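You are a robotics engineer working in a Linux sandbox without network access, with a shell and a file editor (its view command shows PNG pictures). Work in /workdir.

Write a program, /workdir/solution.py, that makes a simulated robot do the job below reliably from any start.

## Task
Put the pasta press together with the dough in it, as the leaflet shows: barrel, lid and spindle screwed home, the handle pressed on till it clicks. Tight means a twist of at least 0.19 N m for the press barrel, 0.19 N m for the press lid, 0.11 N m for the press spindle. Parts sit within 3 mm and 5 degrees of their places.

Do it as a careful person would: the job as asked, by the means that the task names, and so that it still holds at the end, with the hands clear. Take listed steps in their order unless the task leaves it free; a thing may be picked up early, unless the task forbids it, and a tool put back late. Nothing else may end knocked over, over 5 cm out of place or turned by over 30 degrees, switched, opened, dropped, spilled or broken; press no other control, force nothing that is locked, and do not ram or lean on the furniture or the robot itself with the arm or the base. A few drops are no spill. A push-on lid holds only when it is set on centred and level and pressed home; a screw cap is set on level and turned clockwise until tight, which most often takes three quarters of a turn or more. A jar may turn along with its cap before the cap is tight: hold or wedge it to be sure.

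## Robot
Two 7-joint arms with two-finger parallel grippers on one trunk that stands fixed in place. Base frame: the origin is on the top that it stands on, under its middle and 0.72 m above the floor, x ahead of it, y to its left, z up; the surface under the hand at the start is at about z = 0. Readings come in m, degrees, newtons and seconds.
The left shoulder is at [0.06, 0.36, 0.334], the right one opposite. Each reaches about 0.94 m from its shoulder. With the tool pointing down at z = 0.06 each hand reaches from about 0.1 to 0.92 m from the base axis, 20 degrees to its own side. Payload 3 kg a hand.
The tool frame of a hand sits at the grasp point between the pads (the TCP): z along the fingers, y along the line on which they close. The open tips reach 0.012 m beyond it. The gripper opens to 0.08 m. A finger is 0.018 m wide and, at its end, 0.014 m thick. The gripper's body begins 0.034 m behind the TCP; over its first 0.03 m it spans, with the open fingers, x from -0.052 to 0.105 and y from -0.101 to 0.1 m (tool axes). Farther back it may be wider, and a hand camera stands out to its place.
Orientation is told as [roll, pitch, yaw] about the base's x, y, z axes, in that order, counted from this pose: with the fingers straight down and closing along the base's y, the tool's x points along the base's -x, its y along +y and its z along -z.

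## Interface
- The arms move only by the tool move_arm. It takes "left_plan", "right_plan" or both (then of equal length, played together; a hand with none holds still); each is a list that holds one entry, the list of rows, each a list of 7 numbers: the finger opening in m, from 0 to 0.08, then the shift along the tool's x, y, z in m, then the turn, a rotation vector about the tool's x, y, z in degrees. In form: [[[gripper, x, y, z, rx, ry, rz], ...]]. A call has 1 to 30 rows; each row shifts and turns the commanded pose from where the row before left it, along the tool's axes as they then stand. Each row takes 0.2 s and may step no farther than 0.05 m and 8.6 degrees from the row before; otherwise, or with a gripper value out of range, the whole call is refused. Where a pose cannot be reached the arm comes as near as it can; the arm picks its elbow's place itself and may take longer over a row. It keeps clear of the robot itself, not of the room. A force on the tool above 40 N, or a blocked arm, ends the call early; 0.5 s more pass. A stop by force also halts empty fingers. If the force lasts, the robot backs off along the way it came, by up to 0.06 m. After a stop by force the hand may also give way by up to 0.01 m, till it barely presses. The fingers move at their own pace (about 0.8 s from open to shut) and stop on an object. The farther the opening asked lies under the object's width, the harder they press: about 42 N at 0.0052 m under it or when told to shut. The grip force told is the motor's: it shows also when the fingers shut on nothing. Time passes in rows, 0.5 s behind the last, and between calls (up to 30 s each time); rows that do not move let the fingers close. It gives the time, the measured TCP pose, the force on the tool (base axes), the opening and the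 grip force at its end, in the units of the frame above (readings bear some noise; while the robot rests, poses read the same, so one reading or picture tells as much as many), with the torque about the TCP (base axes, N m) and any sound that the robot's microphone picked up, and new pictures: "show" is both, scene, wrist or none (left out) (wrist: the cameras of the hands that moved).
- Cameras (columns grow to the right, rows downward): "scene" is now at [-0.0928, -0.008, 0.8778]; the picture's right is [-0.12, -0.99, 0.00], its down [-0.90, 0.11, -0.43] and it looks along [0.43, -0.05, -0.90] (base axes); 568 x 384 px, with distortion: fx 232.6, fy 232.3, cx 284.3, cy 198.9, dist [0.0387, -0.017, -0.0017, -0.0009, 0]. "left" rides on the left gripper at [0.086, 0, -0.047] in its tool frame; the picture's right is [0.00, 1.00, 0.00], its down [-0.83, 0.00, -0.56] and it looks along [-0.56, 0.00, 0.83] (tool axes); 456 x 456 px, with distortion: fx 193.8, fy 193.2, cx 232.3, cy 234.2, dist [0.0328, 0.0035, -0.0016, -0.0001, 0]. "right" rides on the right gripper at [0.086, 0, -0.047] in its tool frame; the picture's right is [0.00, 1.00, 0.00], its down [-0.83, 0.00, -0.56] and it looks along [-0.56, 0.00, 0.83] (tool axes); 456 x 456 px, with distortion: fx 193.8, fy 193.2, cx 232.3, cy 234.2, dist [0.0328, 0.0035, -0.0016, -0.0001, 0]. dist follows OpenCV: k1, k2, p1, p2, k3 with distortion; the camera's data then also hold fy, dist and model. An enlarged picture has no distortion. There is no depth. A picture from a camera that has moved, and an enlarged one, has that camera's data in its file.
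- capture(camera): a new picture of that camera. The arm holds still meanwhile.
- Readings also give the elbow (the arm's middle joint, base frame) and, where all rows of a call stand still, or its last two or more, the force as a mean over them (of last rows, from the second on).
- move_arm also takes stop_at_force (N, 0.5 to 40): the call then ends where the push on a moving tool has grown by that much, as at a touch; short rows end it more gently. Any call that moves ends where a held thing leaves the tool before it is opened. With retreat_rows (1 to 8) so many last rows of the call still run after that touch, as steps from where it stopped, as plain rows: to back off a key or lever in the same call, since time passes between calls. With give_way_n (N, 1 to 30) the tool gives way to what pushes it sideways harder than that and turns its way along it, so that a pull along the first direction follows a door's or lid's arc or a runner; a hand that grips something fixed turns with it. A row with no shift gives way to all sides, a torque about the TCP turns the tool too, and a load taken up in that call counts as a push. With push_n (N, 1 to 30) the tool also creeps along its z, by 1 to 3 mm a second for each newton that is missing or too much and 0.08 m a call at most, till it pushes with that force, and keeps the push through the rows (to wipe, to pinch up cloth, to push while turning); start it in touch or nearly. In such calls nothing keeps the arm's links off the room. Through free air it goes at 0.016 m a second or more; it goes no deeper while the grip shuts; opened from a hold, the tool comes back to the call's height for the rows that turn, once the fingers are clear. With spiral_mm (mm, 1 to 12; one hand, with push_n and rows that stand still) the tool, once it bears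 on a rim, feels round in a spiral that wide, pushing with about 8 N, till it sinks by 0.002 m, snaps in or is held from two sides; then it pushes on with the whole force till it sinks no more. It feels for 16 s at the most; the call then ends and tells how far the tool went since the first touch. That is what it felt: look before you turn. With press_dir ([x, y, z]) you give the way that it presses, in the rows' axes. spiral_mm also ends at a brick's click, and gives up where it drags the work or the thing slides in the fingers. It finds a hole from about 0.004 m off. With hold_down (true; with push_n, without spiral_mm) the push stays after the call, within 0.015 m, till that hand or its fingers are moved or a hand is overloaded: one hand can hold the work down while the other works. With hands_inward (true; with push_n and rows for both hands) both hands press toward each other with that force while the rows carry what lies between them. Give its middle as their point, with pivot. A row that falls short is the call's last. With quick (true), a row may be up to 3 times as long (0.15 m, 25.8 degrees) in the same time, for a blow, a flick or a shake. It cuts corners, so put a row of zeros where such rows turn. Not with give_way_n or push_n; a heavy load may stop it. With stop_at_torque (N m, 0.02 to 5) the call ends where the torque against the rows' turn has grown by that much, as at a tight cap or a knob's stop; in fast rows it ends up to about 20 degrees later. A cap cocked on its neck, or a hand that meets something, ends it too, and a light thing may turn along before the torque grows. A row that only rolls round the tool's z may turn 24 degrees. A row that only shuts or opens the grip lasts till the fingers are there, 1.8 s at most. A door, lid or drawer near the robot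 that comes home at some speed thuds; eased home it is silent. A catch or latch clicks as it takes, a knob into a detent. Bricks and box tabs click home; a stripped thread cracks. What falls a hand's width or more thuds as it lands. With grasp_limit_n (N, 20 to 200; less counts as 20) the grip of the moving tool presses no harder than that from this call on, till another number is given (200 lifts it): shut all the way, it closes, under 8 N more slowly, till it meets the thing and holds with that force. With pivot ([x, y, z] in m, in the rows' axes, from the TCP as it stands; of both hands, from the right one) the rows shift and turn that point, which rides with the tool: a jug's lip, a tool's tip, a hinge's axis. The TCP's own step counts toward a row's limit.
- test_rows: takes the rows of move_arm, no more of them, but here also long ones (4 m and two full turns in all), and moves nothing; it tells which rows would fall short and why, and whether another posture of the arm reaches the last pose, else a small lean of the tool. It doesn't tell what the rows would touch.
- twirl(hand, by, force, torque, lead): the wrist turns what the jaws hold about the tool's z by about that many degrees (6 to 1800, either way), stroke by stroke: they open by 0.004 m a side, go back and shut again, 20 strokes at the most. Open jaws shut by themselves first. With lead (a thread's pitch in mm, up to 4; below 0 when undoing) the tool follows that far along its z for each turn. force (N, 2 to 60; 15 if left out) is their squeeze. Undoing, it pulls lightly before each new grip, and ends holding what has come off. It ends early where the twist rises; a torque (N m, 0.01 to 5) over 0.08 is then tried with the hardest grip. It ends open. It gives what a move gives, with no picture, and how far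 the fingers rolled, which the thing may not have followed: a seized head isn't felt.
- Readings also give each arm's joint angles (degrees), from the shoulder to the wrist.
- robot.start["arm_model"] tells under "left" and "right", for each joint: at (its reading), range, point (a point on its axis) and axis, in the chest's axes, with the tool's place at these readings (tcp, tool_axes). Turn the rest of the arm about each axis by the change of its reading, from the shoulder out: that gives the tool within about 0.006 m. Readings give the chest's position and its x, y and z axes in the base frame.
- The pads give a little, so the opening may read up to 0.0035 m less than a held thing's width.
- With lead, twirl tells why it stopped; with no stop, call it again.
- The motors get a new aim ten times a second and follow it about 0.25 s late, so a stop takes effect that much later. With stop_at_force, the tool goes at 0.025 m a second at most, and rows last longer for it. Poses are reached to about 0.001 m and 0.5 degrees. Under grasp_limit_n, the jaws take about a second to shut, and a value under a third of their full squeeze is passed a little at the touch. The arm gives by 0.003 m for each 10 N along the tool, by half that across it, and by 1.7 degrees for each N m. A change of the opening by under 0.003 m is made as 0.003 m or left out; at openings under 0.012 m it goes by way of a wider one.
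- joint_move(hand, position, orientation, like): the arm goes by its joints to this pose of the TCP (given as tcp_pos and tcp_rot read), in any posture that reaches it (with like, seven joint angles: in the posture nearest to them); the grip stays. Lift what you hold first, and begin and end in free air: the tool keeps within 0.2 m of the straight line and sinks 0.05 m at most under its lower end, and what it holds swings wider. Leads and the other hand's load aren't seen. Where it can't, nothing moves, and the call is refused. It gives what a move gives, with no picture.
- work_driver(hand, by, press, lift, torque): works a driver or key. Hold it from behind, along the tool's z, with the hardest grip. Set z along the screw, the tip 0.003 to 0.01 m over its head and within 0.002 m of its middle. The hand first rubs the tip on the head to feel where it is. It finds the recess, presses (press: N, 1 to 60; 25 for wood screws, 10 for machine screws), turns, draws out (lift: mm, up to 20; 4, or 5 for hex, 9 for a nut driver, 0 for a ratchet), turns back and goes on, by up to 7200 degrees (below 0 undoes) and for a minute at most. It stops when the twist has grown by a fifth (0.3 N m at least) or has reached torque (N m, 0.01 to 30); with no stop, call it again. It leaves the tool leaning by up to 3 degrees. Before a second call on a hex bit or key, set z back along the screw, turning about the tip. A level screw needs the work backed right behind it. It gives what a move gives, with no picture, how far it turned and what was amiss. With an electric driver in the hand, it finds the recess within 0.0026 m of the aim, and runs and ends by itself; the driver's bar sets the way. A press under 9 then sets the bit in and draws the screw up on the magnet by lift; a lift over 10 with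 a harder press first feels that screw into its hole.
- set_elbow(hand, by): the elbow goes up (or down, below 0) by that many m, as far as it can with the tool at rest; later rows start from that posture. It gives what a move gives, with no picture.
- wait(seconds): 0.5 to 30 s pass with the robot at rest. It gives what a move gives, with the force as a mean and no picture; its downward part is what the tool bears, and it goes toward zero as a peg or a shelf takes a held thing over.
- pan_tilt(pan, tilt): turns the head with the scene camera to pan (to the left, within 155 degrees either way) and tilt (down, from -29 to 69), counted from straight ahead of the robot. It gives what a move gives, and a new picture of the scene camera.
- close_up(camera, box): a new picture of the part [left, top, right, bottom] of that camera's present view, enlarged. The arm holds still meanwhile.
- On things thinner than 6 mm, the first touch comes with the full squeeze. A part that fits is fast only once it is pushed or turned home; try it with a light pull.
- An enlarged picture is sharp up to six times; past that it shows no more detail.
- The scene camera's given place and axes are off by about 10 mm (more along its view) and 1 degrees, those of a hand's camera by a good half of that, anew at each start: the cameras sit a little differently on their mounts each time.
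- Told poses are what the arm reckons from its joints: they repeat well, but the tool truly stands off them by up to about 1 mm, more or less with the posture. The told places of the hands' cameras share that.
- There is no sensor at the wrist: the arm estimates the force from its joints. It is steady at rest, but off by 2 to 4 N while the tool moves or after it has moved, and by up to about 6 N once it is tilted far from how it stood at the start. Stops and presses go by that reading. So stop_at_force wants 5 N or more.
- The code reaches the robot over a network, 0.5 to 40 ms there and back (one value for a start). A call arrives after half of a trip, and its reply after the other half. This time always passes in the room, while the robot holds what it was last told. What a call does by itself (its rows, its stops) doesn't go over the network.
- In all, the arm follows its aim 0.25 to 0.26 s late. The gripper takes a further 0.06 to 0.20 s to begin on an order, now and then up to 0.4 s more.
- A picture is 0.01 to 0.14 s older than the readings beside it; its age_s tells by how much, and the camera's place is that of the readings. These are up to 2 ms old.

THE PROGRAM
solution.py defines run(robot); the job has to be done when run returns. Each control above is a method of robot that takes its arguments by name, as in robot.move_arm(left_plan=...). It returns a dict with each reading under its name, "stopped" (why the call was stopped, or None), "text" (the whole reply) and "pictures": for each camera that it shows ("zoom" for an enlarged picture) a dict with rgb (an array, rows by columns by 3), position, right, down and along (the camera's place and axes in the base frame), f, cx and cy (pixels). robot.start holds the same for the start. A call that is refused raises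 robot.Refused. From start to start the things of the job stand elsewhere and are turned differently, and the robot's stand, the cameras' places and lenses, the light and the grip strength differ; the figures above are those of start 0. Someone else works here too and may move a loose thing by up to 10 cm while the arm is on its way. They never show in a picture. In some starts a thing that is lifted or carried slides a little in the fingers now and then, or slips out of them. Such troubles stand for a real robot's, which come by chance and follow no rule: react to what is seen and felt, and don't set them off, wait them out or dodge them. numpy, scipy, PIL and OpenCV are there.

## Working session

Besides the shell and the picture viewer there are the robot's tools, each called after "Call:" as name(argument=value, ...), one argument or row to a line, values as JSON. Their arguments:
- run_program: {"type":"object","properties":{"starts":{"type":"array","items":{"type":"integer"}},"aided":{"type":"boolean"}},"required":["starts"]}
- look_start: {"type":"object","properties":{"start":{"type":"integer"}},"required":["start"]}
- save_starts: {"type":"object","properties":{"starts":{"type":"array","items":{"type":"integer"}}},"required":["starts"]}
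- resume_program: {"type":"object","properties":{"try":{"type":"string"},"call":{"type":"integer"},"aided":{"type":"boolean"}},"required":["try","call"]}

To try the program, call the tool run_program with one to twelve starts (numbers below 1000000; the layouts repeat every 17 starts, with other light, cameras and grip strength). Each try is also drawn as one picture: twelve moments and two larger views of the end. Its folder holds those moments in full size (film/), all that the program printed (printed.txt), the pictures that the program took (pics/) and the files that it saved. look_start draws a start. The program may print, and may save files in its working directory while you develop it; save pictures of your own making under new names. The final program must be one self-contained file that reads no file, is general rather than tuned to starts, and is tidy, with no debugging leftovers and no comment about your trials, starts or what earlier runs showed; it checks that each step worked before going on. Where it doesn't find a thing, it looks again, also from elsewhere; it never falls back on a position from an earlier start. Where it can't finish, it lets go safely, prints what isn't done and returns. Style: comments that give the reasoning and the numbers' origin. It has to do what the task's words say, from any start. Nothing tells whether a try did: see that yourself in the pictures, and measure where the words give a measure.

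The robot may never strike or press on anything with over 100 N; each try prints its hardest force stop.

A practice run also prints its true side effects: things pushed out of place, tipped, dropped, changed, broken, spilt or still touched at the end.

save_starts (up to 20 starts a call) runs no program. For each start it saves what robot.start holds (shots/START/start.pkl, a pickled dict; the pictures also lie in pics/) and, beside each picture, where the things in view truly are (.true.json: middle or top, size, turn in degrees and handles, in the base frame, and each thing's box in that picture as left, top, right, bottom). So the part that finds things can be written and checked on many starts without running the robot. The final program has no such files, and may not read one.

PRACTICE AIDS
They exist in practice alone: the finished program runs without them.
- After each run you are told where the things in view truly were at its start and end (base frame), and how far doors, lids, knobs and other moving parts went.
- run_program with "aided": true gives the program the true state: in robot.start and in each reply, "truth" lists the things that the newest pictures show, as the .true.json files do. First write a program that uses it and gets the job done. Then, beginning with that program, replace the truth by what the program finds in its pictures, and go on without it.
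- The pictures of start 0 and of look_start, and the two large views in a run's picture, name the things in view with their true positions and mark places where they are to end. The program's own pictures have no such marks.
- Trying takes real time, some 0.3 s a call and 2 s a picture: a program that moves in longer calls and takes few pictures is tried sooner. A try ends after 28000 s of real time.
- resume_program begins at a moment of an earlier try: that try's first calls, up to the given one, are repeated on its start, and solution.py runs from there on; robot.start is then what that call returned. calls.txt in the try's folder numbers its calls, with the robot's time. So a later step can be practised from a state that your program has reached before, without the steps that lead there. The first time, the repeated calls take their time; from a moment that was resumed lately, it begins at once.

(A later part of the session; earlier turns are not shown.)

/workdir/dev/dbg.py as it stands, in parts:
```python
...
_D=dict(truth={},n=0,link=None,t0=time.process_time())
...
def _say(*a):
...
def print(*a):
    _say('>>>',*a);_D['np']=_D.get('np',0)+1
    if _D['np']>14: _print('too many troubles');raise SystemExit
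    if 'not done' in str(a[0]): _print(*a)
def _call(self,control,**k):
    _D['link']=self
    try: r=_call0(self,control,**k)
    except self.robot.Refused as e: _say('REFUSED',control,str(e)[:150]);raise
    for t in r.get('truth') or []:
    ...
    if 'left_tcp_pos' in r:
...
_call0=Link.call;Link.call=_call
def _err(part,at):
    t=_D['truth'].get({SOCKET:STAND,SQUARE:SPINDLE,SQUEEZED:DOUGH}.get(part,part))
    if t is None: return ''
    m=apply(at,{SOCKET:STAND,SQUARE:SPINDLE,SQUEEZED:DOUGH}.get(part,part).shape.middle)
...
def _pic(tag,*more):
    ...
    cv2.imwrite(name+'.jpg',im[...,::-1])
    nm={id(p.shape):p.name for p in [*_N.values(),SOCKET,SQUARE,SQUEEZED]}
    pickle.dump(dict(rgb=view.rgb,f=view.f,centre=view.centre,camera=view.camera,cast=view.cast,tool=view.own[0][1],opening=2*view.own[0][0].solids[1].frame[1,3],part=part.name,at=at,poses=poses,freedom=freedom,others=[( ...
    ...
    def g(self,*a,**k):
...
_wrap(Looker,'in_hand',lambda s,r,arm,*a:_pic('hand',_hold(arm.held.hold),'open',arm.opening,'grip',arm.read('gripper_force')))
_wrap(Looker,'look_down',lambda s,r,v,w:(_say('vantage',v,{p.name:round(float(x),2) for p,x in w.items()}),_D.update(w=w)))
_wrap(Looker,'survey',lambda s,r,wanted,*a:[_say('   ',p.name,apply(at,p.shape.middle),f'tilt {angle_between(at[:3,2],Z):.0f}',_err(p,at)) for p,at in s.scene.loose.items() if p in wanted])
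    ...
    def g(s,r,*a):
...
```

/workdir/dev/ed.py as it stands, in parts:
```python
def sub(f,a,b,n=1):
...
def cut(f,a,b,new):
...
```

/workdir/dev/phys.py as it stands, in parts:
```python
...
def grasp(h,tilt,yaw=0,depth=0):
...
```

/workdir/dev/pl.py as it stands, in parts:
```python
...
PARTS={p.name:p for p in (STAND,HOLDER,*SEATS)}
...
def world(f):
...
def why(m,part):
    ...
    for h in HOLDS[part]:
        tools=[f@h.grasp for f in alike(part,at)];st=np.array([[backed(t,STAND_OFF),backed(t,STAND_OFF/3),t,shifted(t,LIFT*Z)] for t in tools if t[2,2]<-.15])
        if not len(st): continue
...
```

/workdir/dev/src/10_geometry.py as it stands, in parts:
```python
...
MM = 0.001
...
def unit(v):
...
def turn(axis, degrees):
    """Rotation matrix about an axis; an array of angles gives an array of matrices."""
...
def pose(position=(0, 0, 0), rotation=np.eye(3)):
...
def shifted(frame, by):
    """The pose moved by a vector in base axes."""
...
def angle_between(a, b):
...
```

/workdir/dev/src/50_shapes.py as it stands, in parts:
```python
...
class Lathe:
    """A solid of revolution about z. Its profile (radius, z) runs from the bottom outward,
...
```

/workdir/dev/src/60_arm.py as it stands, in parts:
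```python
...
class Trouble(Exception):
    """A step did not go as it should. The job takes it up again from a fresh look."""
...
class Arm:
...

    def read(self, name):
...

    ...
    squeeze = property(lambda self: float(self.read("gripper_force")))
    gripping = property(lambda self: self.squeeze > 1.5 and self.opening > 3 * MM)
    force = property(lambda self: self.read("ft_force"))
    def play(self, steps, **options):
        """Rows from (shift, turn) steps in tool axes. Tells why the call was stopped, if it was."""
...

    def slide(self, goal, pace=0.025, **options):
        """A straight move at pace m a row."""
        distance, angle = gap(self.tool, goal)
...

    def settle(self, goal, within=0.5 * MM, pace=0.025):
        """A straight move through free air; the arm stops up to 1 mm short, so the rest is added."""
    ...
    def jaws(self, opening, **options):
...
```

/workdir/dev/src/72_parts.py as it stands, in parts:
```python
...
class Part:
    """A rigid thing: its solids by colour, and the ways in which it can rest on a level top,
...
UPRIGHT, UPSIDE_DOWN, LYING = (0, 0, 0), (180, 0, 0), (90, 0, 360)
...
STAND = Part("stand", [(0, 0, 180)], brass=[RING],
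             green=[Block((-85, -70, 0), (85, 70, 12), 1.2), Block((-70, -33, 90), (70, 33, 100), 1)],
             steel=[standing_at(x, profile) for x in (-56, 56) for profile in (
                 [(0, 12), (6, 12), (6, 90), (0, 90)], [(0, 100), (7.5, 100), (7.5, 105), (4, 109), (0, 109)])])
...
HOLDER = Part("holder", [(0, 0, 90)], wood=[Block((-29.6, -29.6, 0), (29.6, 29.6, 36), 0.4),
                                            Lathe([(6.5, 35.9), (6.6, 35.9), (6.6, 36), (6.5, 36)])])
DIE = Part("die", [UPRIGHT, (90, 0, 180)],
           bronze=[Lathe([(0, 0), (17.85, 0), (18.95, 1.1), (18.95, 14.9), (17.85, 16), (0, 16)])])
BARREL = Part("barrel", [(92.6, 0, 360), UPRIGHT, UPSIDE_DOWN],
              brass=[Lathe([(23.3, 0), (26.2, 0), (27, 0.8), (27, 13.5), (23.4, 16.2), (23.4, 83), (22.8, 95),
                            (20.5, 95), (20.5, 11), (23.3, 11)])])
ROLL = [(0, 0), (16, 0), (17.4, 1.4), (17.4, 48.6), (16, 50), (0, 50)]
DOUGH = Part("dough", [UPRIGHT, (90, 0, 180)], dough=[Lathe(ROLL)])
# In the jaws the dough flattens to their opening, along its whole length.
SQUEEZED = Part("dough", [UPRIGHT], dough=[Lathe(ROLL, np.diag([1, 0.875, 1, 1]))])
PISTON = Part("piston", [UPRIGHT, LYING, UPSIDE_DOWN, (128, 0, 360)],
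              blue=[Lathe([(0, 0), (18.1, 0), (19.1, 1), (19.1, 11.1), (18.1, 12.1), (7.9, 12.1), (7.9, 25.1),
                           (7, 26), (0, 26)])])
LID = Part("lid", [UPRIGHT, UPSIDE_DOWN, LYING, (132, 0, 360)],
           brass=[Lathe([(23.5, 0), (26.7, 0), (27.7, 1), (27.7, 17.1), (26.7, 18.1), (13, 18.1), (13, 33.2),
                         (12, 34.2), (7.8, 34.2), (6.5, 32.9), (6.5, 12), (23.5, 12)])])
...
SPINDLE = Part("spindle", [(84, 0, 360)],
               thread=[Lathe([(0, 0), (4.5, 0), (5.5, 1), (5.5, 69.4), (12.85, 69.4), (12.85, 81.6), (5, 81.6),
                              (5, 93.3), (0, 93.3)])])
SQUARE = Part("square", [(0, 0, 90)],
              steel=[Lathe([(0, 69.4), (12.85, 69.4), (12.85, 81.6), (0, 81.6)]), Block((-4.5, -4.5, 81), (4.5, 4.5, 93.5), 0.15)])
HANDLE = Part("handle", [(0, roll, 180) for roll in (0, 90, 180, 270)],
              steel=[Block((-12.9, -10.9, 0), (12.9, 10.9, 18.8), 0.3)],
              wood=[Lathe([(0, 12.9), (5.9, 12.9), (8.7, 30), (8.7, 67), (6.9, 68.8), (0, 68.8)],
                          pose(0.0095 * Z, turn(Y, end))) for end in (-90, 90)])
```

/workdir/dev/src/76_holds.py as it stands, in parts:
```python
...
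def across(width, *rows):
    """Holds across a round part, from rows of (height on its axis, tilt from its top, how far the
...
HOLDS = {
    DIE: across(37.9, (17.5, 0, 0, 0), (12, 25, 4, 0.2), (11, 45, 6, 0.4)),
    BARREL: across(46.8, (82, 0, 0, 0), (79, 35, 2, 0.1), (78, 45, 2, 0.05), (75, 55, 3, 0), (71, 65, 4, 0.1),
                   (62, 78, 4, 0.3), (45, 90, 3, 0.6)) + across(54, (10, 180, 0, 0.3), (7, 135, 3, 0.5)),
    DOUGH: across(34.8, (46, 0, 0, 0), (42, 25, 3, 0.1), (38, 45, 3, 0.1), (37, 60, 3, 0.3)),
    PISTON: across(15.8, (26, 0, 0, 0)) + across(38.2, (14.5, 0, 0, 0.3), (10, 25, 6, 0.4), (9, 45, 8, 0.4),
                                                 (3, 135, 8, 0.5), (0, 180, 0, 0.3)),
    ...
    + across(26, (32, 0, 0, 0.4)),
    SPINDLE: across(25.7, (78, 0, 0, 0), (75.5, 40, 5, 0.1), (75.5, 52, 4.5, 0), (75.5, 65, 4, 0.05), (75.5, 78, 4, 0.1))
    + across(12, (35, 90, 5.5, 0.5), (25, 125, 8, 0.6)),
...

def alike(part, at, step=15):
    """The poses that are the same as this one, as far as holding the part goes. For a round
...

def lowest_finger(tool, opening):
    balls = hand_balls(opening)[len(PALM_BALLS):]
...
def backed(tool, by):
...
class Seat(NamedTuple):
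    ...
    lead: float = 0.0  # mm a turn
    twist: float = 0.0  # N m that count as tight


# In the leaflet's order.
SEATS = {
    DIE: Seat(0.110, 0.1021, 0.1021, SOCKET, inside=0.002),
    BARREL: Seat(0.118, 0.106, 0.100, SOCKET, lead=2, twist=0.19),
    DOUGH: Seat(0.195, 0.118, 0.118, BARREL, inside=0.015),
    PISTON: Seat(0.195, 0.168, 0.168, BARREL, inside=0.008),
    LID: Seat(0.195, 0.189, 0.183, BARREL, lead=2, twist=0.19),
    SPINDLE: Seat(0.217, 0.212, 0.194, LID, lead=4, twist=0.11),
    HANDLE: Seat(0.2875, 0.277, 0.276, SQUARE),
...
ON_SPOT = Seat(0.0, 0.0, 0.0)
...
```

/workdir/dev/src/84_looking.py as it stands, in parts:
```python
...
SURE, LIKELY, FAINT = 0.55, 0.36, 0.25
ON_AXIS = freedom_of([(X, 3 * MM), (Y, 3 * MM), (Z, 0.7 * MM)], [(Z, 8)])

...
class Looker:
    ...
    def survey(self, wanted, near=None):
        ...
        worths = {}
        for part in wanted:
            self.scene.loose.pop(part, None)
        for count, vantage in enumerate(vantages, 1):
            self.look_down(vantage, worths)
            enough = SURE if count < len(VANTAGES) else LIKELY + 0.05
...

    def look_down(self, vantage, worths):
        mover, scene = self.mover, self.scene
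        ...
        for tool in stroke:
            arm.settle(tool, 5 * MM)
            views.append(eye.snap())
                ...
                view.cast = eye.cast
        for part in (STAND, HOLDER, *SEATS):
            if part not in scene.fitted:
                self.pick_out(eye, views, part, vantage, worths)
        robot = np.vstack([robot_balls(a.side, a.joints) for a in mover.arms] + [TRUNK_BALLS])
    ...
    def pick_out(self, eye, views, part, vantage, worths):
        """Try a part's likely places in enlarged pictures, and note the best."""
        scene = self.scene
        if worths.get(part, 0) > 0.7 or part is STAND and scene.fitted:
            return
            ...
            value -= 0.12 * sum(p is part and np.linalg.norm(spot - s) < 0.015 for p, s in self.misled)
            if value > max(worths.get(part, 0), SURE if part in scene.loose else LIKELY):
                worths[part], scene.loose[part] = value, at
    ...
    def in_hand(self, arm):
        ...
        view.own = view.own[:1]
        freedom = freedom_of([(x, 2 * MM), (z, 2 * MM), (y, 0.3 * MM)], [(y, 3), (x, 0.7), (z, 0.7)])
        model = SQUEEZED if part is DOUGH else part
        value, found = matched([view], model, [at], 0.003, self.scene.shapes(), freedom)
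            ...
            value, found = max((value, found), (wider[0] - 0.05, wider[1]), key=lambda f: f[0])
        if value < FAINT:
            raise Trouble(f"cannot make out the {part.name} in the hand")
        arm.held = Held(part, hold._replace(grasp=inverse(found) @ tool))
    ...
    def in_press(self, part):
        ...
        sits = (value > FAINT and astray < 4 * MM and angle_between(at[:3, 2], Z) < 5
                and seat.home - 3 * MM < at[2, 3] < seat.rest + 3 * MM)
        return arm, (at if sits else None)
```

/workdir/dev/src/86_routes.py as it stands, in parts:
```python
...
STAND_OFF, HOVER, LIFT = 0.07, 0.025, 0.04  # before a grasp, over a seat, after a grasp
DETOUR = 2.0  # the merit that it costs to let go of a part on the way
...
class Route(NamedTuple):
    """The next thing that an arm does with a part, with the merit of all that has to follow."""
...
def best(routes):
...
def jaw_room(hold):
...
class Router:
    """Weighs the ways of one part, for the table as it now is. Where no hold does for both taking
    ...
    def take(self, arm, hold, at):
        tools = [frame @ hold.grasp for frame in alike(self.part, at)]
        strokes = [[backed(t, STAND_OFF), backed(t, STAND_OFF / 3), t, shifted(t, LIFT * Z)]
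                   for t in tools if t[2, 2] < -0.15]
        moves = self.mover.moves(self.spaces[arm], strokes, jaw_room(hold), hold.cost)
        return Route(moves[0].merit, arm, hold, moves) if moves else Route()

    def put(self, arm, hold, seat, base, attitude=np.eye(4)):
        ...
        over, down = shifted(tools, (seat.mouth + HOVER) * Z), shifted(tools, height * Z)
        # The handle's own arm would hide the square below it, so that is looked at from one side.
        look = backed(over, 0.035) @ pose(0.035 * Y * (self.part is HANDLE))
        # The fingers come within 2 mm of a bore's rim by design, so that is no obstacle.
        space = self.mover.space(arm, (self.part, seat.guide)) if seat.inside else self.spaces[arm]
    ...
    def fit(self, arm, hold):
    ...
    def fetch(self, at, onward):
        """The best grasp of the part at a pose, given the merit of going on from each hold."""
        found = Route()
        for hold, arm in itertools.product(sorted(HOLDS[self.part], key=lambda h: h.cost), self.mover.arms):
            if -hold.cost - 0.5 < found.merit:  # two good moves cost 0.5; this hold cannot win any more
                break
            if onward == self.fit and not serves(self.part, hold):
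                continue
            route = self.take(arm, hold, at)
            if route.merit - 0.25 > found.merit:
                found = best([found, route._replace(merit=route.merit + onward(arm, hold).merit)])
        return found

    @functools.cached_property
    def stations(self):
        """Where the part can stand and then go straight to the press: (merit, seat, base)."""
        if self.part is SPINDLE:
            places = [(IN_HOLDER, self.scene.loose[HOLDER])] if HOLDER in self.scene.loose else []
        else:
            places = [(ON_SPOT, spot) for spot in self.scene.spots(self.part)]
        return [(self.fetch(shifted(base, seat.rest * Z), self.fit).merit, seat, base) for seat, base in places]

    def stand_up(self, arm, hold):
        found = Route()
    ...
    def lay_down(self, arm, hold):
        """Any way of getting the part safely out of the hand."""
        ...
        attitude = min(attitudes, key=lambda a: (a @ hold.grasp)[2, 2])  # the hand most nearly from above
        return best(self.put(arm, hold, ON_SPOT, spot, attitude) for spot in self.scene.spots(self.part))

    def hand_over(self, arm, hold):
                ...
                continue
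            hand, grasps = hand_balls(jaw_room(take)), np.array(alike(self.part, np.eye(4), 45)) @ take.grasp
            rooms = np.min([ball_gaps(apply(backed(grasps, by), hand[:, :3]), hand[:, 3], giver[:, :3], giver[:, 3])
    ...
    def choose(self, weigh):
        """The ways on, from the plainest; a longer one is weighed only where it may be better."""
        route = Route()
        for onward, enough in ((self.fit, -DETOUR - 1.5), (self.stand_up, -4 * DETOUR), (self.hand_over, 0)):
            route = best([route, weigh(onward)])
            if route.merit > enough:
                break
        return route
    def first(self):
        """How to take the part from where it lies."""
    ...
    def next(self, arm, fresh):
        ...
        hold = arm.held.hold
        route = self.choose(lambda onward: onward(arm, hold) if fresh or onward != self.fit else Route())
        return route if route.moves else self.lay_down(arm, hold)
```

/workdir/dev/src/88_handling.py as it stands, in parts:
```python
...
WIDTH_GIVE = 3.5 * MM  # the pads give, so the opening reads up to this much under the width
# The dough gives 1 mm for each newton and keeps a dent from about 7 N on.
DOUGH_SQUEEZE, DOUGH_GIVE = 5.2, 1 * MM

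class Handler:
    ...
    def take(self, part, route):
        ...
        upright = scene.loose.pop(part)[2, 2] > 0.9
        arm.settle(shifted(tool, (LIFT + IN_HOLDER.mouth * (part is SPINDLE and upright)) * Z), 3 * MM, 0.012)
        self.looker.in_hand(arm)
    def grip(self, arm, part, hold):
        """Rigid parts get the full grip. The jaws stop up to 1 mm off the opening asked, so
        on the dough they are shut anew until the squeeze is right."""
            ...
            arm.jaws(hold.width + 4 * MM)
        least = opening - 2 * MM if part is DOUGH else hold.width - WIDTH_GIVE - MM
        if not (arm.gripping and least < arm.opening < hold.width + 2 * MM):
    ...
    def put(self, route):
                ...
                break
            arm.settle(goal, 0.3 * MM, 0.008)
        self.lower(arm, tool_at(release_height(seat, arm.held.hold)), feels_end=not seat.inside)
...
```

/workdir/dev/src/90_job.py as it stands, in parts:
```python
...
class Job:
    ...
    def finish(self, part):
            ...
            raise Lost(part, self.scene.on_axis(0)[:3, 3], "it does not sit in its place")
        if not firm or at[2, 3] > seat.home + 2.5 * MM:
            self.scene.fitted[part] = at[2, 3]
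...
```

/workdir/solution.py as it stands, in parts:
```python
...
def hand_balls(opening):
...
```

View /tmp/a.png

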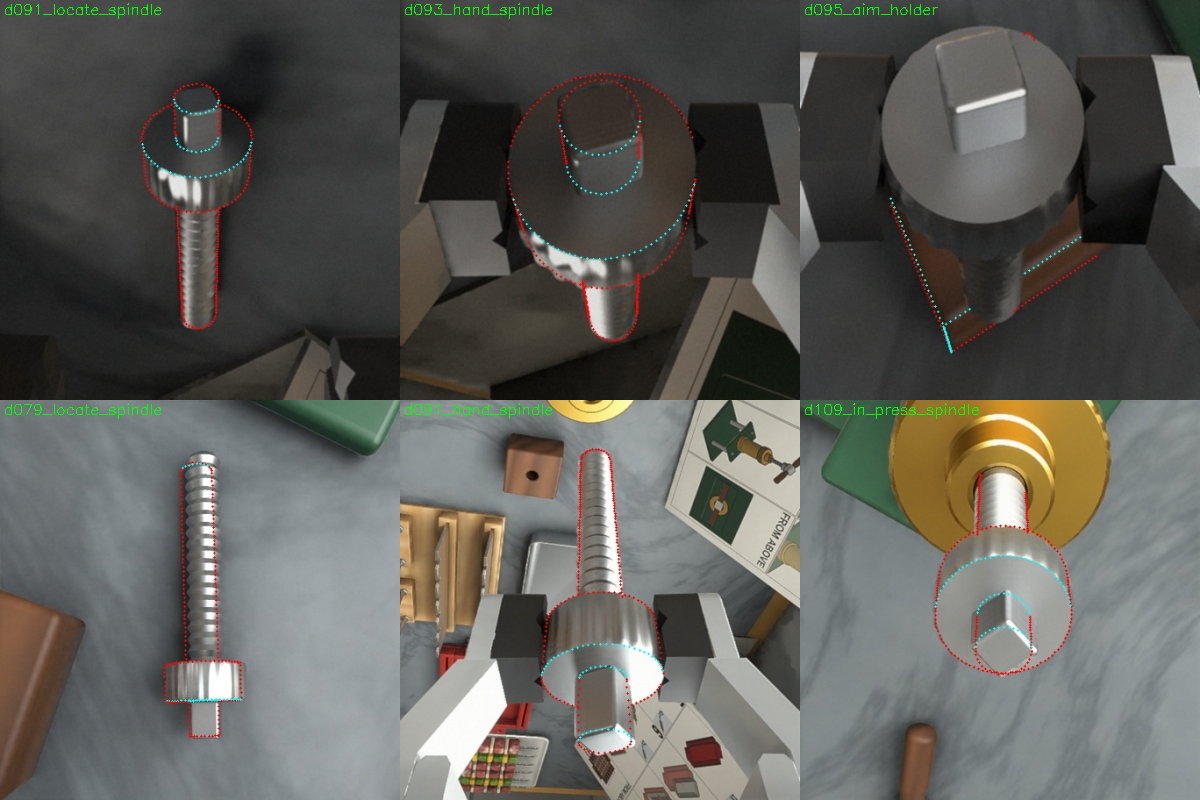

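```bash
cd /workdir/dev; python3 - <<'E'
from ed import *
sub('72_parts.py','''# In the jaws the dough flattens to their opening, along its whole length.
SQUEEZED = Part("dough", [UPRIGHT], dough=[Lathe(ROLL, np.diag([1, 0.875, 1, 1]))])
''','')
s=open('src/72_parts.py').read().rstrip('\n')+'''


@functools.cache
def squeezed(opening):
    """In the jaws the dough flattens along its whole length, to 0.6 mm more than they read."""
    return Part("dough", [UPRIGHT], dough=[Lathe(ROLL, np.diag([1, min((opening + 0.6 * MM) / 0.0348, 1), 1, 1]))])


'''
open('src/72_parts.py','w').write(s)
sub('84_looking.py','model = SQUEEZED if part is DOUGH else part','model = squeezed(round(arm.opening, 4)) if part is DOUGH else part')
sub('84_looking.py','''        if value < FAINT:
            raise Trouble(f"cannot make out''','''        if value < FAINT / 2:  # the grip tells that it is there
            raise Trouble(f"cannot make out''')
sub('84_looking.py','''                and seat.home - 3 * MM < at[2, 3] < seat.rest + 3 * MM)''','''                and seat.home - seat.doubt < at[2, 3] < seat.rest + seat.doubt)''')
sub('84_looking.py','self.look_down(vantage, worths)','self.look_down(vantage, wanted, worths)')
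sub('84_looking.py','def look_down(self, vantage, worths):','def look_down(self, vantage, wanted, worths):')
sub('84_looking.py','''        for part in (STAND, HOLDER, *SEATS):
            if part not in scene.fitted:
                self.pick_out(eye, views, part, vantage, worths)''','''        for part in wanted:
            self.pick_out(eye, views, part, vantage, worths)''')
sub('84_looking.py','''        if worths.get(part, 0) > 0.7 or part is STAND and scene.fitted:''','''        if worths.get(part, 0) > 0.68:''')
sub('84_looking.py','max(worths.get(part, 0), SURE if part in scene.loose else LIKELY)','worths.get(part, LIKELY)')
sub('90_job.py','at[2, 3] > seat.home + 2.5 * MM','at[2, 3] > seat.home + seat.doubt')
sub('76_holds.py','''    twist: float = 0.0  # N m that count as tight
''','''    twist: float = 0.0  # N m that count as tight
    doubt: float = 0.003  # how far off a picture may tell its height there
''')
sub('76_holds.py','lead=4, twist=0.11)','lead=4, twist=0.11, doubt=0.007)')
sub('76_holds.py','inside=0.015)','inside=0.015, doubt=0.006)')
sub('76_holds.py','(11, 45, 6, 0.4)),','(11, 45, 6, 0.4), (9, 65, 5, 0.5), (8, 90, 3, 0.5)),')
sub('76_holds.py','(37, 60, 3, 0.3)),','(37, 60, 3, 0.3), (34, 75, 3, 0.4),\n                  (25, 90, 3, 0.4)),')
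cut('76_holds.py','    PISTON: across','    SPINDLE: across','''    PISTON: across(15.8, (26, 0, 0, 0), (21, 90, 0, 0.5))
    + across(38.2, (14.5, 0, 0, 0.3), (10, 25, 6, 0.4), (9, 45, 8, 0.4), (6, 90, 4, 0.5), (3, 135, 6, 0.5), (0, 180, 0, 0.3)),
    LID: across(55.4, (16, 0, 0, 0), (12, 25, 4, 0.3), (11, 45, 6, 0.5), (9, 90, 3, 0.5), (7, 135, 6, 0.5), (5, 180, 0, 0.3))
    + across(26, (32, 0, 0, 0.4)),
''')
cut('76_holds.py','def alike(','def lowest_finger','''def ends(part, at):
    """The die and the dough are the same either way up."""
    return [at, at @ pose(2 * part.shape.middle, turn(X, 180))][:1 + (part in (DIE, DOUGH))]


def alike(part, at, step=15):
    """The poses that are the same as this one, as far as holding the part goes. For a round
    part that lies, these have y level or nearly so: the jaws close along it."""
    if part is HANDLE:
        return [at, at @ pose(rotation=turn(Z, 180))]
    found = []
    for end in ends(part, at):
        axis = end[:3, 2]
        if abs(axis[2]) > 0.9:
            sides = turn(Z, np.arange(0, 360, step)) @ Y
        else:
            sides = turn(axis, np.add.outer((0, 180), (0, 15, -15, 30, -30)).ravel()) @ np.cross(Z, axis)
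        for x in unit(np.cross(sides, axis)):
            found.append(pose(end[:3, 3], np.array([x, np.cross(axis, x), axis]).T))
    return found


''')
sub('86_routes.py','''        tools = [frame @ hold.grasp for frame in alike(self.part, at)]
        strokes = [[backed(t, STAND_OFF), backed(t, STAND_OFF / 3), t, shifted(t, LIFT * Z)]
                   for t in tools if t[2, 2] < -0.15]
        moves = self.mover.moves(self.spaces[arm], strokes, jaw_room(hold), hold.cost)
''','''        tools = np.array(alike(self.part, at)) @ hold.grasp
        tools = tools[tools[:, 2, 2] < -0.15]
        strokes = np.stack([backed(tools, STAND_OFF), backed(tools, STAND_OFF / 3), tools, shifted(tools, LIFT * Z)], 1)
        moves = self.mover.moves(self.spaces[arm], strokes, jaw_room(hold), hold.cost + np.abs(tools[:, 2, 1]))
''')
sub('86_routes.py','''        # The handle's own arm would hide the square below it, so that is looked at from one side.
        look = backed(over, 0.035) @ pose(0.035 * Y * (self.part is HANDLE))
''','''        # The part itself may hide the seat below it, so that is first looked at from one side.
        aside = self.part in (HANDLE, BARREL) or hold.grasp[2, 0] > 0.2
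        look = backed(over, 0.03) @ pose(0.035 * Y * aside)
''')
sub('86_routes.py','''            hand, grasps = hand_balls(jaw_room(take)), np.array(alike(self.part, np.eye(4), 45)) @ take.grasp''','''            hand, grasps = hand_balls(jaw_room(take)), np.array(alike(self.part, np.eye(4), 30)) @ take.grasp''')
sub('86_routes.py','''        return best(self.put(arm, hold, ON_SPOT, spot, attitude) for spot in self.scene.spots(self.part))''','''        route = best(self.put(arm, hold, ON_SPOT, spot, attitude) for spot in self.spots)
        return route._replace(merit=route.merit - 6 * DETOUR)''')
sub('86_routes.py','for spot in self.scene.spots(self.part)]','for spot in self.spots]')
sub('86_routes.py','''    @functools.cached_property
    def stations''','''    @functools.cached_property
    def spots(self):
        return self.scene.spots(self.part)

    @functools.cached_property
    def stations''')
sub('86_routes.py','''        for onward, enough in ((self.fit, -DETOUR - 1.5), (self.stand_up, -4 * DETOUR), (self.hand_over, 0)):
            route = best([route, weigh(onward)])
            if route.merit > enough:
''','''        for onward, enough in ((self.fit, 1.75), (self.stand_up, 4), (self.hand_over, 6), (self.lay_down, 0)):
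            route = best([route, weigh(onward)])
            if route.merit > -enough * DETOUR:
''')
sub('86_routes.py','''        route = self.choose(lambda onward: onward(arm, hold) if fresh or onward != self.fit else Route())
        return route if route.moves else self.lay_down(arm, hold)
''','''        return self.choose(lambda onward: onward(arm, hold) if fresh or onward != self.fit else Route())


''')
cut('86_routes.py','        found = Route()\n        for hold, arm in itertools','    @functools.cached_property','''        found = Route()
        for route in sorted(self.takes(at, onward == self.fit), key=lambda route: -route.merit)[:8]:
            if route.merit - 0.2 > found.merit:  # going on costs at least that
                found = best([found, route._replace(merit=route.merit + onward(route.arm, route.hold).merit)])
        return found

    def takes(self, at, serving):
        return [self.take(arm, hold, at) for hold in HOLDS[self.part] for arm in self.mover.arms
                if not serving or self.fit(arm, hold).moves]

''')
sub('88_handling.py','''DOUGH_SQUEEZE, DOUGH_GIVE = 5.2, 1 * MM''','''DOUGH_SQUEEZE = 3 * MM''')
sub('88_handling.py','# The dough gives 1 mm for each newton and keeps a dent from about 7 N on.','# The dough gives 1 mm for each newton and keeps a dent from about 7 N on; 2 N hold its 60 g.')
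cut('88_handling.py','        """Rigid parts get the full grip','        least =','''        """Rigid parts get the full grip. The jaws stop up to 1 mm off the opening asked, so on
        the dough they begin on the safe side, and are shut anew where that holds too lightly."""
        for squeeze in DOUGH_SQUEEZE + np.array([0, 0.5, 1]) * MM:
            opening = 0
            if part is DOUGH:
                arm.jaws(hold.width + 4 * MM)  # from near by they meet it slowly
                opening = hold.width - squeeze
            arm.jaws(opening)
            arm.play(np.zeros((3, 6)))
            if part is not DOUGH or arm.squeeze > 2.3:
                break
''')
sub('88_handling.py','least = opening - 2 * MM if','least = opening - 3 * MM if')
sub('60_arm.py','self.squeeze > 1.5 and','self.squeeze > 0.8 and')
sub('60_arm.py','def slide(self, goal, pace=0.025, **options):\n        """A straight move at pace m a row."""','def slide(self, goal, pace=0.01, **options):\n        """A straight move at pace m a row; at 0.01, a bump stays well under 100 N."""')
sub('60_arm.py','def settle(self, goal, within=0.5 * MM, pace=0.025):','def settle(self, goal, within=0.5 * MM, pace=0.01):')
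sub('84_looking.py','arm.settle(tool, 5 * MM)','arm.settle(tool, 5 * MM, 0.025)')
s=open('src/88_handling.py').read().replace(', 3 * MM, 0.012)',', 3 * MM)').replace('0.3 * MM, 0.008)','0.3 * MM)');open('src/88_handling.py','w').write(s)
sub('dbg.py',"SQUARE:SPINDLE,SQUEEZED:DOUGH}","SQUARE:SPINDLE}",9)
sub('dbg.py',",SQUARE,SQUEEZED]}",",SQUARE]}")
sub('dbg.py',"def _err(part,at):\n","def _err(part,at):\n    part=DOUGH if part.name=='dough' else part\n")
sub('dbg.py',"lambda s,r,v,w:(_say('vantage'","lambda s,r,v,wanted,w:(_say('vantage'")
sub('dbg.py',"    _D['link']=self\n","    _D['link']=self\n    if time.time()-_D.setdefault('w0',time.time())>1800: _print('dev time limit');raise SystemExit\n")
sub('dbg.py',"_D['np']>14","_D['np']>9")
sub('pl.py',"if t[2,2]<-.15])","if t[2,2]<-.15 and abs(t[2,1])<.9])")
E
cat > q.py <<'E'
from pl import *
for a in '29:4:scene_fail:die 29:0:scene:spindle 29:1:scene:die 29:1:scene:piston 29:1:scene:barrel 29:2:scene:handle'.split():
    run,st,f,name=a.split(':');m=world(f'/workdir/runs/{int(run):03d}_start{st}/{f}.pkl');part=PARTS[name];t=time.time();r=Router(m,part).first()
    print(a,round(r.merit,2),r.arm and r.arm.side,r.hold and ((r.hold.grasp[:3,3]*1000).round(),angle_between(r.hold.grasp[:3,2],-Z).round()),round(time.time()-t,1))
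E
./build.sh dbg.py; timeout 500 ./py q.py
```

```text
29:4:scene_fail:die -13.71 right (array([-3.,  0.,  8.]), np.float64(90.0)) 5.2
29:0:scene:spindle -3.39 right (array([ 4.,  0., 76.]), np.float64(78.0)) 1.4
29:1:scene:die -1.63 right (array([ 0.,  0., 18.]), np.float64(0.0)) 0.7
29:1:scene:piston -inf None None 2.0
29:1:scene:barrel -0.87 right (array([-4.,  0., 63.]), np.float64(78.0)) 4.1
29:2:scene:handle -4.88 left (array([-55.,  -0.,   5.]), np.float64(180.0)) 15.6Traceback (most recent call last):
  File "<stdin>", line 142, in <module>
  File "/workdir/dev/ed.py", line 3, in sub
    s=open(p).read();assert a in s,(f,a);open(p,'w').write(s.replace(a,b,n))
      ~~~~^^^
FileNotFoundError: [Errno 2] No such file or directory: 'src/pl.py'
```

```bash
cd /workdir/dev; wc -l src/*.py dbg.py; cat build.sh; ls ../runs | tail -8
```

```text
    85 src/10_geometry.py
    72 src/20_kinematics.py
   199 src/30_planner.py
   125 src/40_camera.py
   138 src/50_shapes.py
   113 src/55_fitting.py
   116 src/60_arm.py
    76 src/65_eye.py
    52 src/70_relief.py
    63 src/72_parts.py
   126 src/74_finding.py
   125 src/76_holds.py
    78 src/80_scene.py
    70 src/82_moving.py
   175 src/84_looking.py
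   159 src/86_routes.py
   179 src/88_handling.py
   101 src/90_job.py
    73 dbg.py
  2125 total
#!/bin/bash
cd /workdir/dev; cat src/*.py "$@" > ../solution.py; python3 -m pyflakes ../solution.py 2>/dev/null; python3 -c "import runpy;runpy.run_path('../solution.py')"
029_start0
029_start1
029_start2
029_start4
030_start0
030_start1
030_start2
030_start4
```

```bash
cd /workdir/dev; cat src/90_job.py src/88_handling.py
```

```text
# -------------------------------------------------------------------- the job

class Job:
    ROUNDS = 30  # moves and mishaps that one part may take

    def __init__(self, robot):
        self.scene = Scene()
        self.mover = Mover(Link(robot), self.scene)
        self.looker = Looker(self.mover)
        self.handler = Handler(self.looker)
        self.lost = {}  # thing: the spot near which to look for it first
        self.done = []

    @property
    def carrier(self):
        return next((arm for arm in self.mover.arms if arm.held), None)

    def prepare(self):
        for arm in self.mover.arms:
            arm.settle(shifted(arm.tool, max(CEILING + 0.07 - arm.tool[2, 3], 0) * Z), 5 * MM)
            if not self.looker.eyes[arm].calibrate():
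                raise Trouble("camera")
        self.looker.survey([STAND, HOLDER, *SEATS])
        self.mover.floor = 0.0

    def assemble(self, part):
        self.mover.restless, self.tries = 0.0, 0
        trouble = None
        for _ in range(self.ROUNDS):
            try:
                if trouble:
                    self.recover(trouble)
                trouble = None
                if self.advance(part):
                    return True
            except Trouble as new:
                print(f"{part.name}: {new}")
                trouble = new
        return False

    def advance(self, part):
        """Do the next thing that the part needs, as things now stand. True once it is home."""
        scene, looker, handler, arm = self.scene, self.looker, self.handler, self.carrier
        if self.lost:
            thing, spot = next(iter(self.lost.items()))
            if thing is part and np.hypot(*(spot - scene.loose[STAND][:3, 3])[:2]) < 0.06 and looker.in_press(part)[1] is not None:
                scene.fitted[part] = SEATS[part].rest
            else:
                looker.survey([thing], spot)
            del self.lost[thing]
        elif part in scene.fitted:
            return self.finish(part)
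        elif arm:
            route = Router(self.mover, part).next(arm, self.tries < 3)
            if not route.moves:
                raise Trouble("there is no place to put it")
            self.tries = 0 if route.taker else self.tries + 1
            (handler.hand_over if route.taker else handler.put)(route)
        else:
            route = Router(self.mover, part).first()
            if not route.moves:
                raise Lost(part, scene.loose[part][:3, 3], "no hand can take it")
            self.tries = 0
            handler.take(part, route)
        return False

    def finish(self, part):
        seat = SEATS[part]
        firm = True
        if seat.lead:
            firm = self.handler.screw(part)
        elif part is HANDLE:
            firm = self.handler.press(self.carrier)
        at = self.looker.in_press(part)[1]
        if at is None:
            raise Lost(part, self.scene.on_axis(0)[:3, 3], "it does not sit in its place")
        if not firm or at[2, 3] > seat.home + seat.doubt:
            self.scene.fitted[part] = at[2, 3]
            raise Trouble("it is not home yet")
        self.scene.fitted[part] = seat.home
        return True

    def recover(self, trouble):
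        """Find out what the hands still hold, and get them clear."""
        self.mover.restless += 0.15
        if isinstance(trouble, Lost):
            self.lost[trouble.part] = trouble.spot
            self.scene.fitted.pop(trouble.part, None)
        if self.carrier:
            self.carrier.slide(shifted(self.carrier.tool, LIFT * Z), 0.012)


def run(robot):
    job = Job(robot)
    job.prepare()
    for part in SEATS:
        if not job.assemble(part):
            print("not done:", part.name)
            break
    for arm in job.mover.arms:
        job.mover.park(arm)
# ------------------------------------------------------------- handling a part

TOUCH = 6  # N; the force reading is off by up to 4 N in motion
WIDTH_GIVE = 3.5 * MM  # the pads give, so the opening reads up to this much under the width
# The dough gives 1 mm for each newton and keeps a dent from about 7 N on; 2 N hold its 60 g.
DOUGH_SQUEEZE = 3 * MM


class Handler:
    def __init__(self, looker):
        self.looker, self.mover, self.scene = looker, looker.mover, looker.scene

    def feel(self, arm, goal, pace=2 * MM, force=TOUCH):
        """A slow straight move that ends at a touch. Noise can end it, too: only a stop that
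        comes again at the same place is a touch. True if the goal was reached."""
        for _ in range(8):
            before = arm.tool
            arm.slide(goal, pace, stop_at_force=force)
            if not arm.link.reading["stopped"]:
                return True
            if gap(before, arm.tool)[0] < MM:
                break
        return False

    def take(self, part, route):
        """Go to the part, look again from near by and from nearer, grip it and lift it."""
        arm, hold, scene = route.arm, route.hold, self.scene
        arm.jaws(jaw_room(hold))
        planned = self.mover.begin(arm, route.moves).stroke[2]

        def grasp_at(at):
            frame = min(alike(part, at), key=lambda frame: gap(frame @ hold.grasp, planned)[1])
            return frame, frame @ hold.grasp

        frame, tool = grasp_at(self.looker.locate(arm, part))
        if gap(tool, planned)[0] > 0.008 or gap(tool, planned)[1] > 8:
            return  # the way in was not checked for this place, so it is planned anew
        arm.settle(backed(tool, 0.03), MM)
        frame, tool = grasp_at(self.looker.locate(arm, part, again=True))
        tool = shifted(tool, max(MM - lowest_finger(tool, arm.asked), 0) * Z)
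        if not self.feel(arm, tool, 4 * MM, 10):
            arm.slide(backed(arm.tool, 0.04))
            raise Trouble(f"the fingers met something on the way to the {part.name}")
        arm.settle(tool)
        self.grip(arm, part, hold._replace(grasp=inverse(frame) @ arm.tool))
        # Out of the holder, the spindle has to rise by the depth of the hole first.
        upright = scene.loose.pop(part)[2, 2] > 0.9
        arm.settle(shifted(tool, (LIFT + IN_HOLDER.mouth * (part is SPINDLE and upright)) * Z), 3 * MM)
        self.looker.in_hand(arm)

    def grip(self, arm, part, hold):
        """Rigid parts get the full grip. The jaws stop up to 1 mm off the opening asked, so on
        the dough they begin on the safe side, and are shut anew where that holds too lightly."""
        for squeeze in DOUGH_SQUEEZE + np.array([0, 0.5, 1]) * MM:
            opening = 0
            if part is DOUGH:
                arm.jaws(hold.width + 4 * MM)  # from near by they meet it slowly
                opening = hold.width - squeeze
            arm.jaws(opening)
            arm.play(np.zeros((3, 6)))
            if part is not DOUGH or arm.squeeze > 2.3:
                break
        least = opening - 3 * MM if part is DOUGH else hold.width - WIDTH_GIVE - MM
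        if not (arm.gripping and least < arm.opening < hold.width + 2 * MM):
            self.let_go(arm, hold)
            raise Trouble(f"the fingers missed the {part.name}")
        arm.held = Held(part, hold)

    def hand_over(self, route):
        giver, taker, part = route.arm, route.taker.arm, route.arm.held.part
        self.mover.begin(giver, route.moves)
        self.looker.in_hand(giver)
        taker.jaws(jaw_room(route.taker.hold))
        planned = self.mover.begin(taker, route.taker.moves, alone=False).stroke[1]
        # The part may have slid on the way; the grasp goes with it.
        tool = giver.tool @ inverse(giver.held.hold.grasp) @ route.hold.grasp @ inverse(route.moves[0].stroke[0]) @ planned
        if gap(tool, planned)[0] > 0.006 or gap(tool, planned)[1] > 8:
            raise Trouble(f"the {part.name} has slid in the fingers")
        taker.settle(backed(tool, 0.04), MM)
        if not self.feel(taker, tool, 3 * MM, 8):
            taker.slide(backed(tool, STAND_OFF))
            raise Trouble(f"the fingers met something on the way to the {part.name}")
        self.grip(taker, part, route.taker.hold)
        self.let_go(giver)
        self.looker.in_hand(taker)

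    def put(self, route):
        """Carry the part over its seat, line it up by sight and lower it by touch."""
        arm, seat, looker = route.arm, route.seat, self.looker
        part, base = arm.held.part, route.base
        stroke = self.mover.begin(arm, route.moves).stroke
        # The part's pose on the base, at height 0.
        frame = shifted(stroke[1] @ inverse(route.hold.grasp), -(seat.mouth + HOVER) * Z - base[:3, 3])

        def tool_at(height):
            return shifted(frame, base[:3, 3] + height * Z) @ arm.held.hold.grasp

        for step, clear in enumerate((HOVER, 5 * MM, 5 * MM, 5 * MM, 5 * MM)):
            looker.in_hand(arm)
            if seat is SEATS[part] and not serves(part, arm.held.hold) or release_height(seat, arm.held.hold) is None:
                raise Trouble(f"the {part.name} has slid in the fingers")
            if seat.guide:
                base = looker.aim(arm, seat, base, 0.45 * (step > 0))
            if seat.guide is SQUARE:
                frame = min(pose(rotation=base[:3, :3] @ turn(Z, np.arange(0, 360, 90))), key=lambda f: gap(f, frame)[1])
            goal = tool_at(seat.mouth + clear)
            if gap(goal, arm.tool)[0] < 0.8 * MM and gap(goal, arm.tool)[1] < 1:
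                break
            arm.settle(goal, 0.3 * MM)
        self.lower(arm, tool_at(release_height(seat, arm.held.hold)), feels_end=not seat.inside)
        if seat is SEATS[part]:
            self.scene.loose[STAND] = pose(base[:3, 3] * [1, 1, 0], route.base[:3, :3])
            self.scene.fitted[part] = seat.rest
        else:
            self.scene.loose[part] = shifted(frame, base[:3, 3] * [1, 1, 0] + seat.rest * Z)
        if not (seat is SEATS[part] and part in (SPINDLE, HANDLE)):
            self.let_go(arm)

    def lower(self, arm, goal, feels_end):
        """Down to the goal. A part that lands on a rim instead is helped to find the opening."""
        def short():
            return arm.tool[2, 3] - goal[2, 3] > 2.2 * MM

        self.feel(arm, shifted(goal, -3 * MM * feels_end * Z))
        if short() and arm.held.part is not DOUGH:
            arm.play(np.zeros((3, 6)), push_n=8, spiral_mm=3, press_dir=(-arm.tool[2, :3]).tolist())
            self.feel(arm, shifted(arm.tool, (goal[2, 3] - arm.tool[2, 3]) * Z))
        if short():
            raise Trouble(f"the {arm.held.part.name} does not go in")

    def let_go(self, arm, hold=None):
        hold, arm.held = hold or arm.held.hold, None
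        arm.jaws(jaw_room(hold))
        arm.settle(backed(arm.tool, 0.05), 3 * MM)

    def screw(self, part):
        """Turn a part that rests on its thread clockwise. True once the twist that is asked for
        has stopped the wrist twice running. That is well over what counts as tight, as the
        wrist's reading is off by about 0.1 N m."""
        seat, hold = SEATS[part], HOLDS[part][0]
        arm = next((arm for arm in self.mover.arms if arm.held), None) or self.straddle(part, hold)
        arm.held, stops = None, 0  # it is the thread that holds it from now on
        for _ in range(8):
            stopped = arm.call("twirl", hand=arm.side, by=60 if stops else 1800, force=25, lead=seat.lead,
                               torque=seat.twist + 0.22)
            stops = stops + 1 if stopped and "torque asked" in stopped else 0
            if stops == 2:
                break
        self.let_go(arm, hold)
        return stops == 2

    def straddle(self, part, hold):
        """Bring an open hand round the part in the press, on its axis."""
        mover, scene = self.mover, self.scene
        tools = [frame @ hold.grasp for frame in alike(part, scene.on_axis(scene.fitted[part]), 30)]
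        strokes = [[backed(tool, 0.05), tool] for tool in tools]
        options = [(arm, mover.moves(mover.space(arm, (part,)), strokes, WIDE, spin=(-70, 70))) for arm in mover.arms]
        near = min(mover.arms, key=lambda arm: gap(arm.tool, tools[0])[0])
        arm, moves = max(options, key=lambda o: o[1][0].merit + 0.7 * (o[0] is near) if o[1] else -np.inf)
        arm.jaws(jaw_room(hold))
        tool = mover.begin(arm, moves).stroke[1]
        at = self.looker.in_press(part)[1]
        if at is None:
            raise Lost(part, tool[:3, 3], f"the {part.name} does not sit straight")
        tool = pose(at[:3, 3] + hold.grasp[:3, 3], tool[:3, :3])
        if not self.feel(arm, tool, 5 * MM, 10):
            raise Trouble(f"the fingers met something on the way to the {part.name}")
        arm.settle(tool)
        return arm

    def press(self, arm):
        """Press the handle on until it clicks: that takes 5 to 25 N."""
        for force in (10, 16, 22, 28, 34):
            arm.slide(shifted(arm.tool, -0.014 * Z), MM, stop_at_force=force)
            if "snap" in arm.heard() or "click" in arm.heard():
                self.let_go(arm)
                return True
        self.let_go(arm)
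        return False
```

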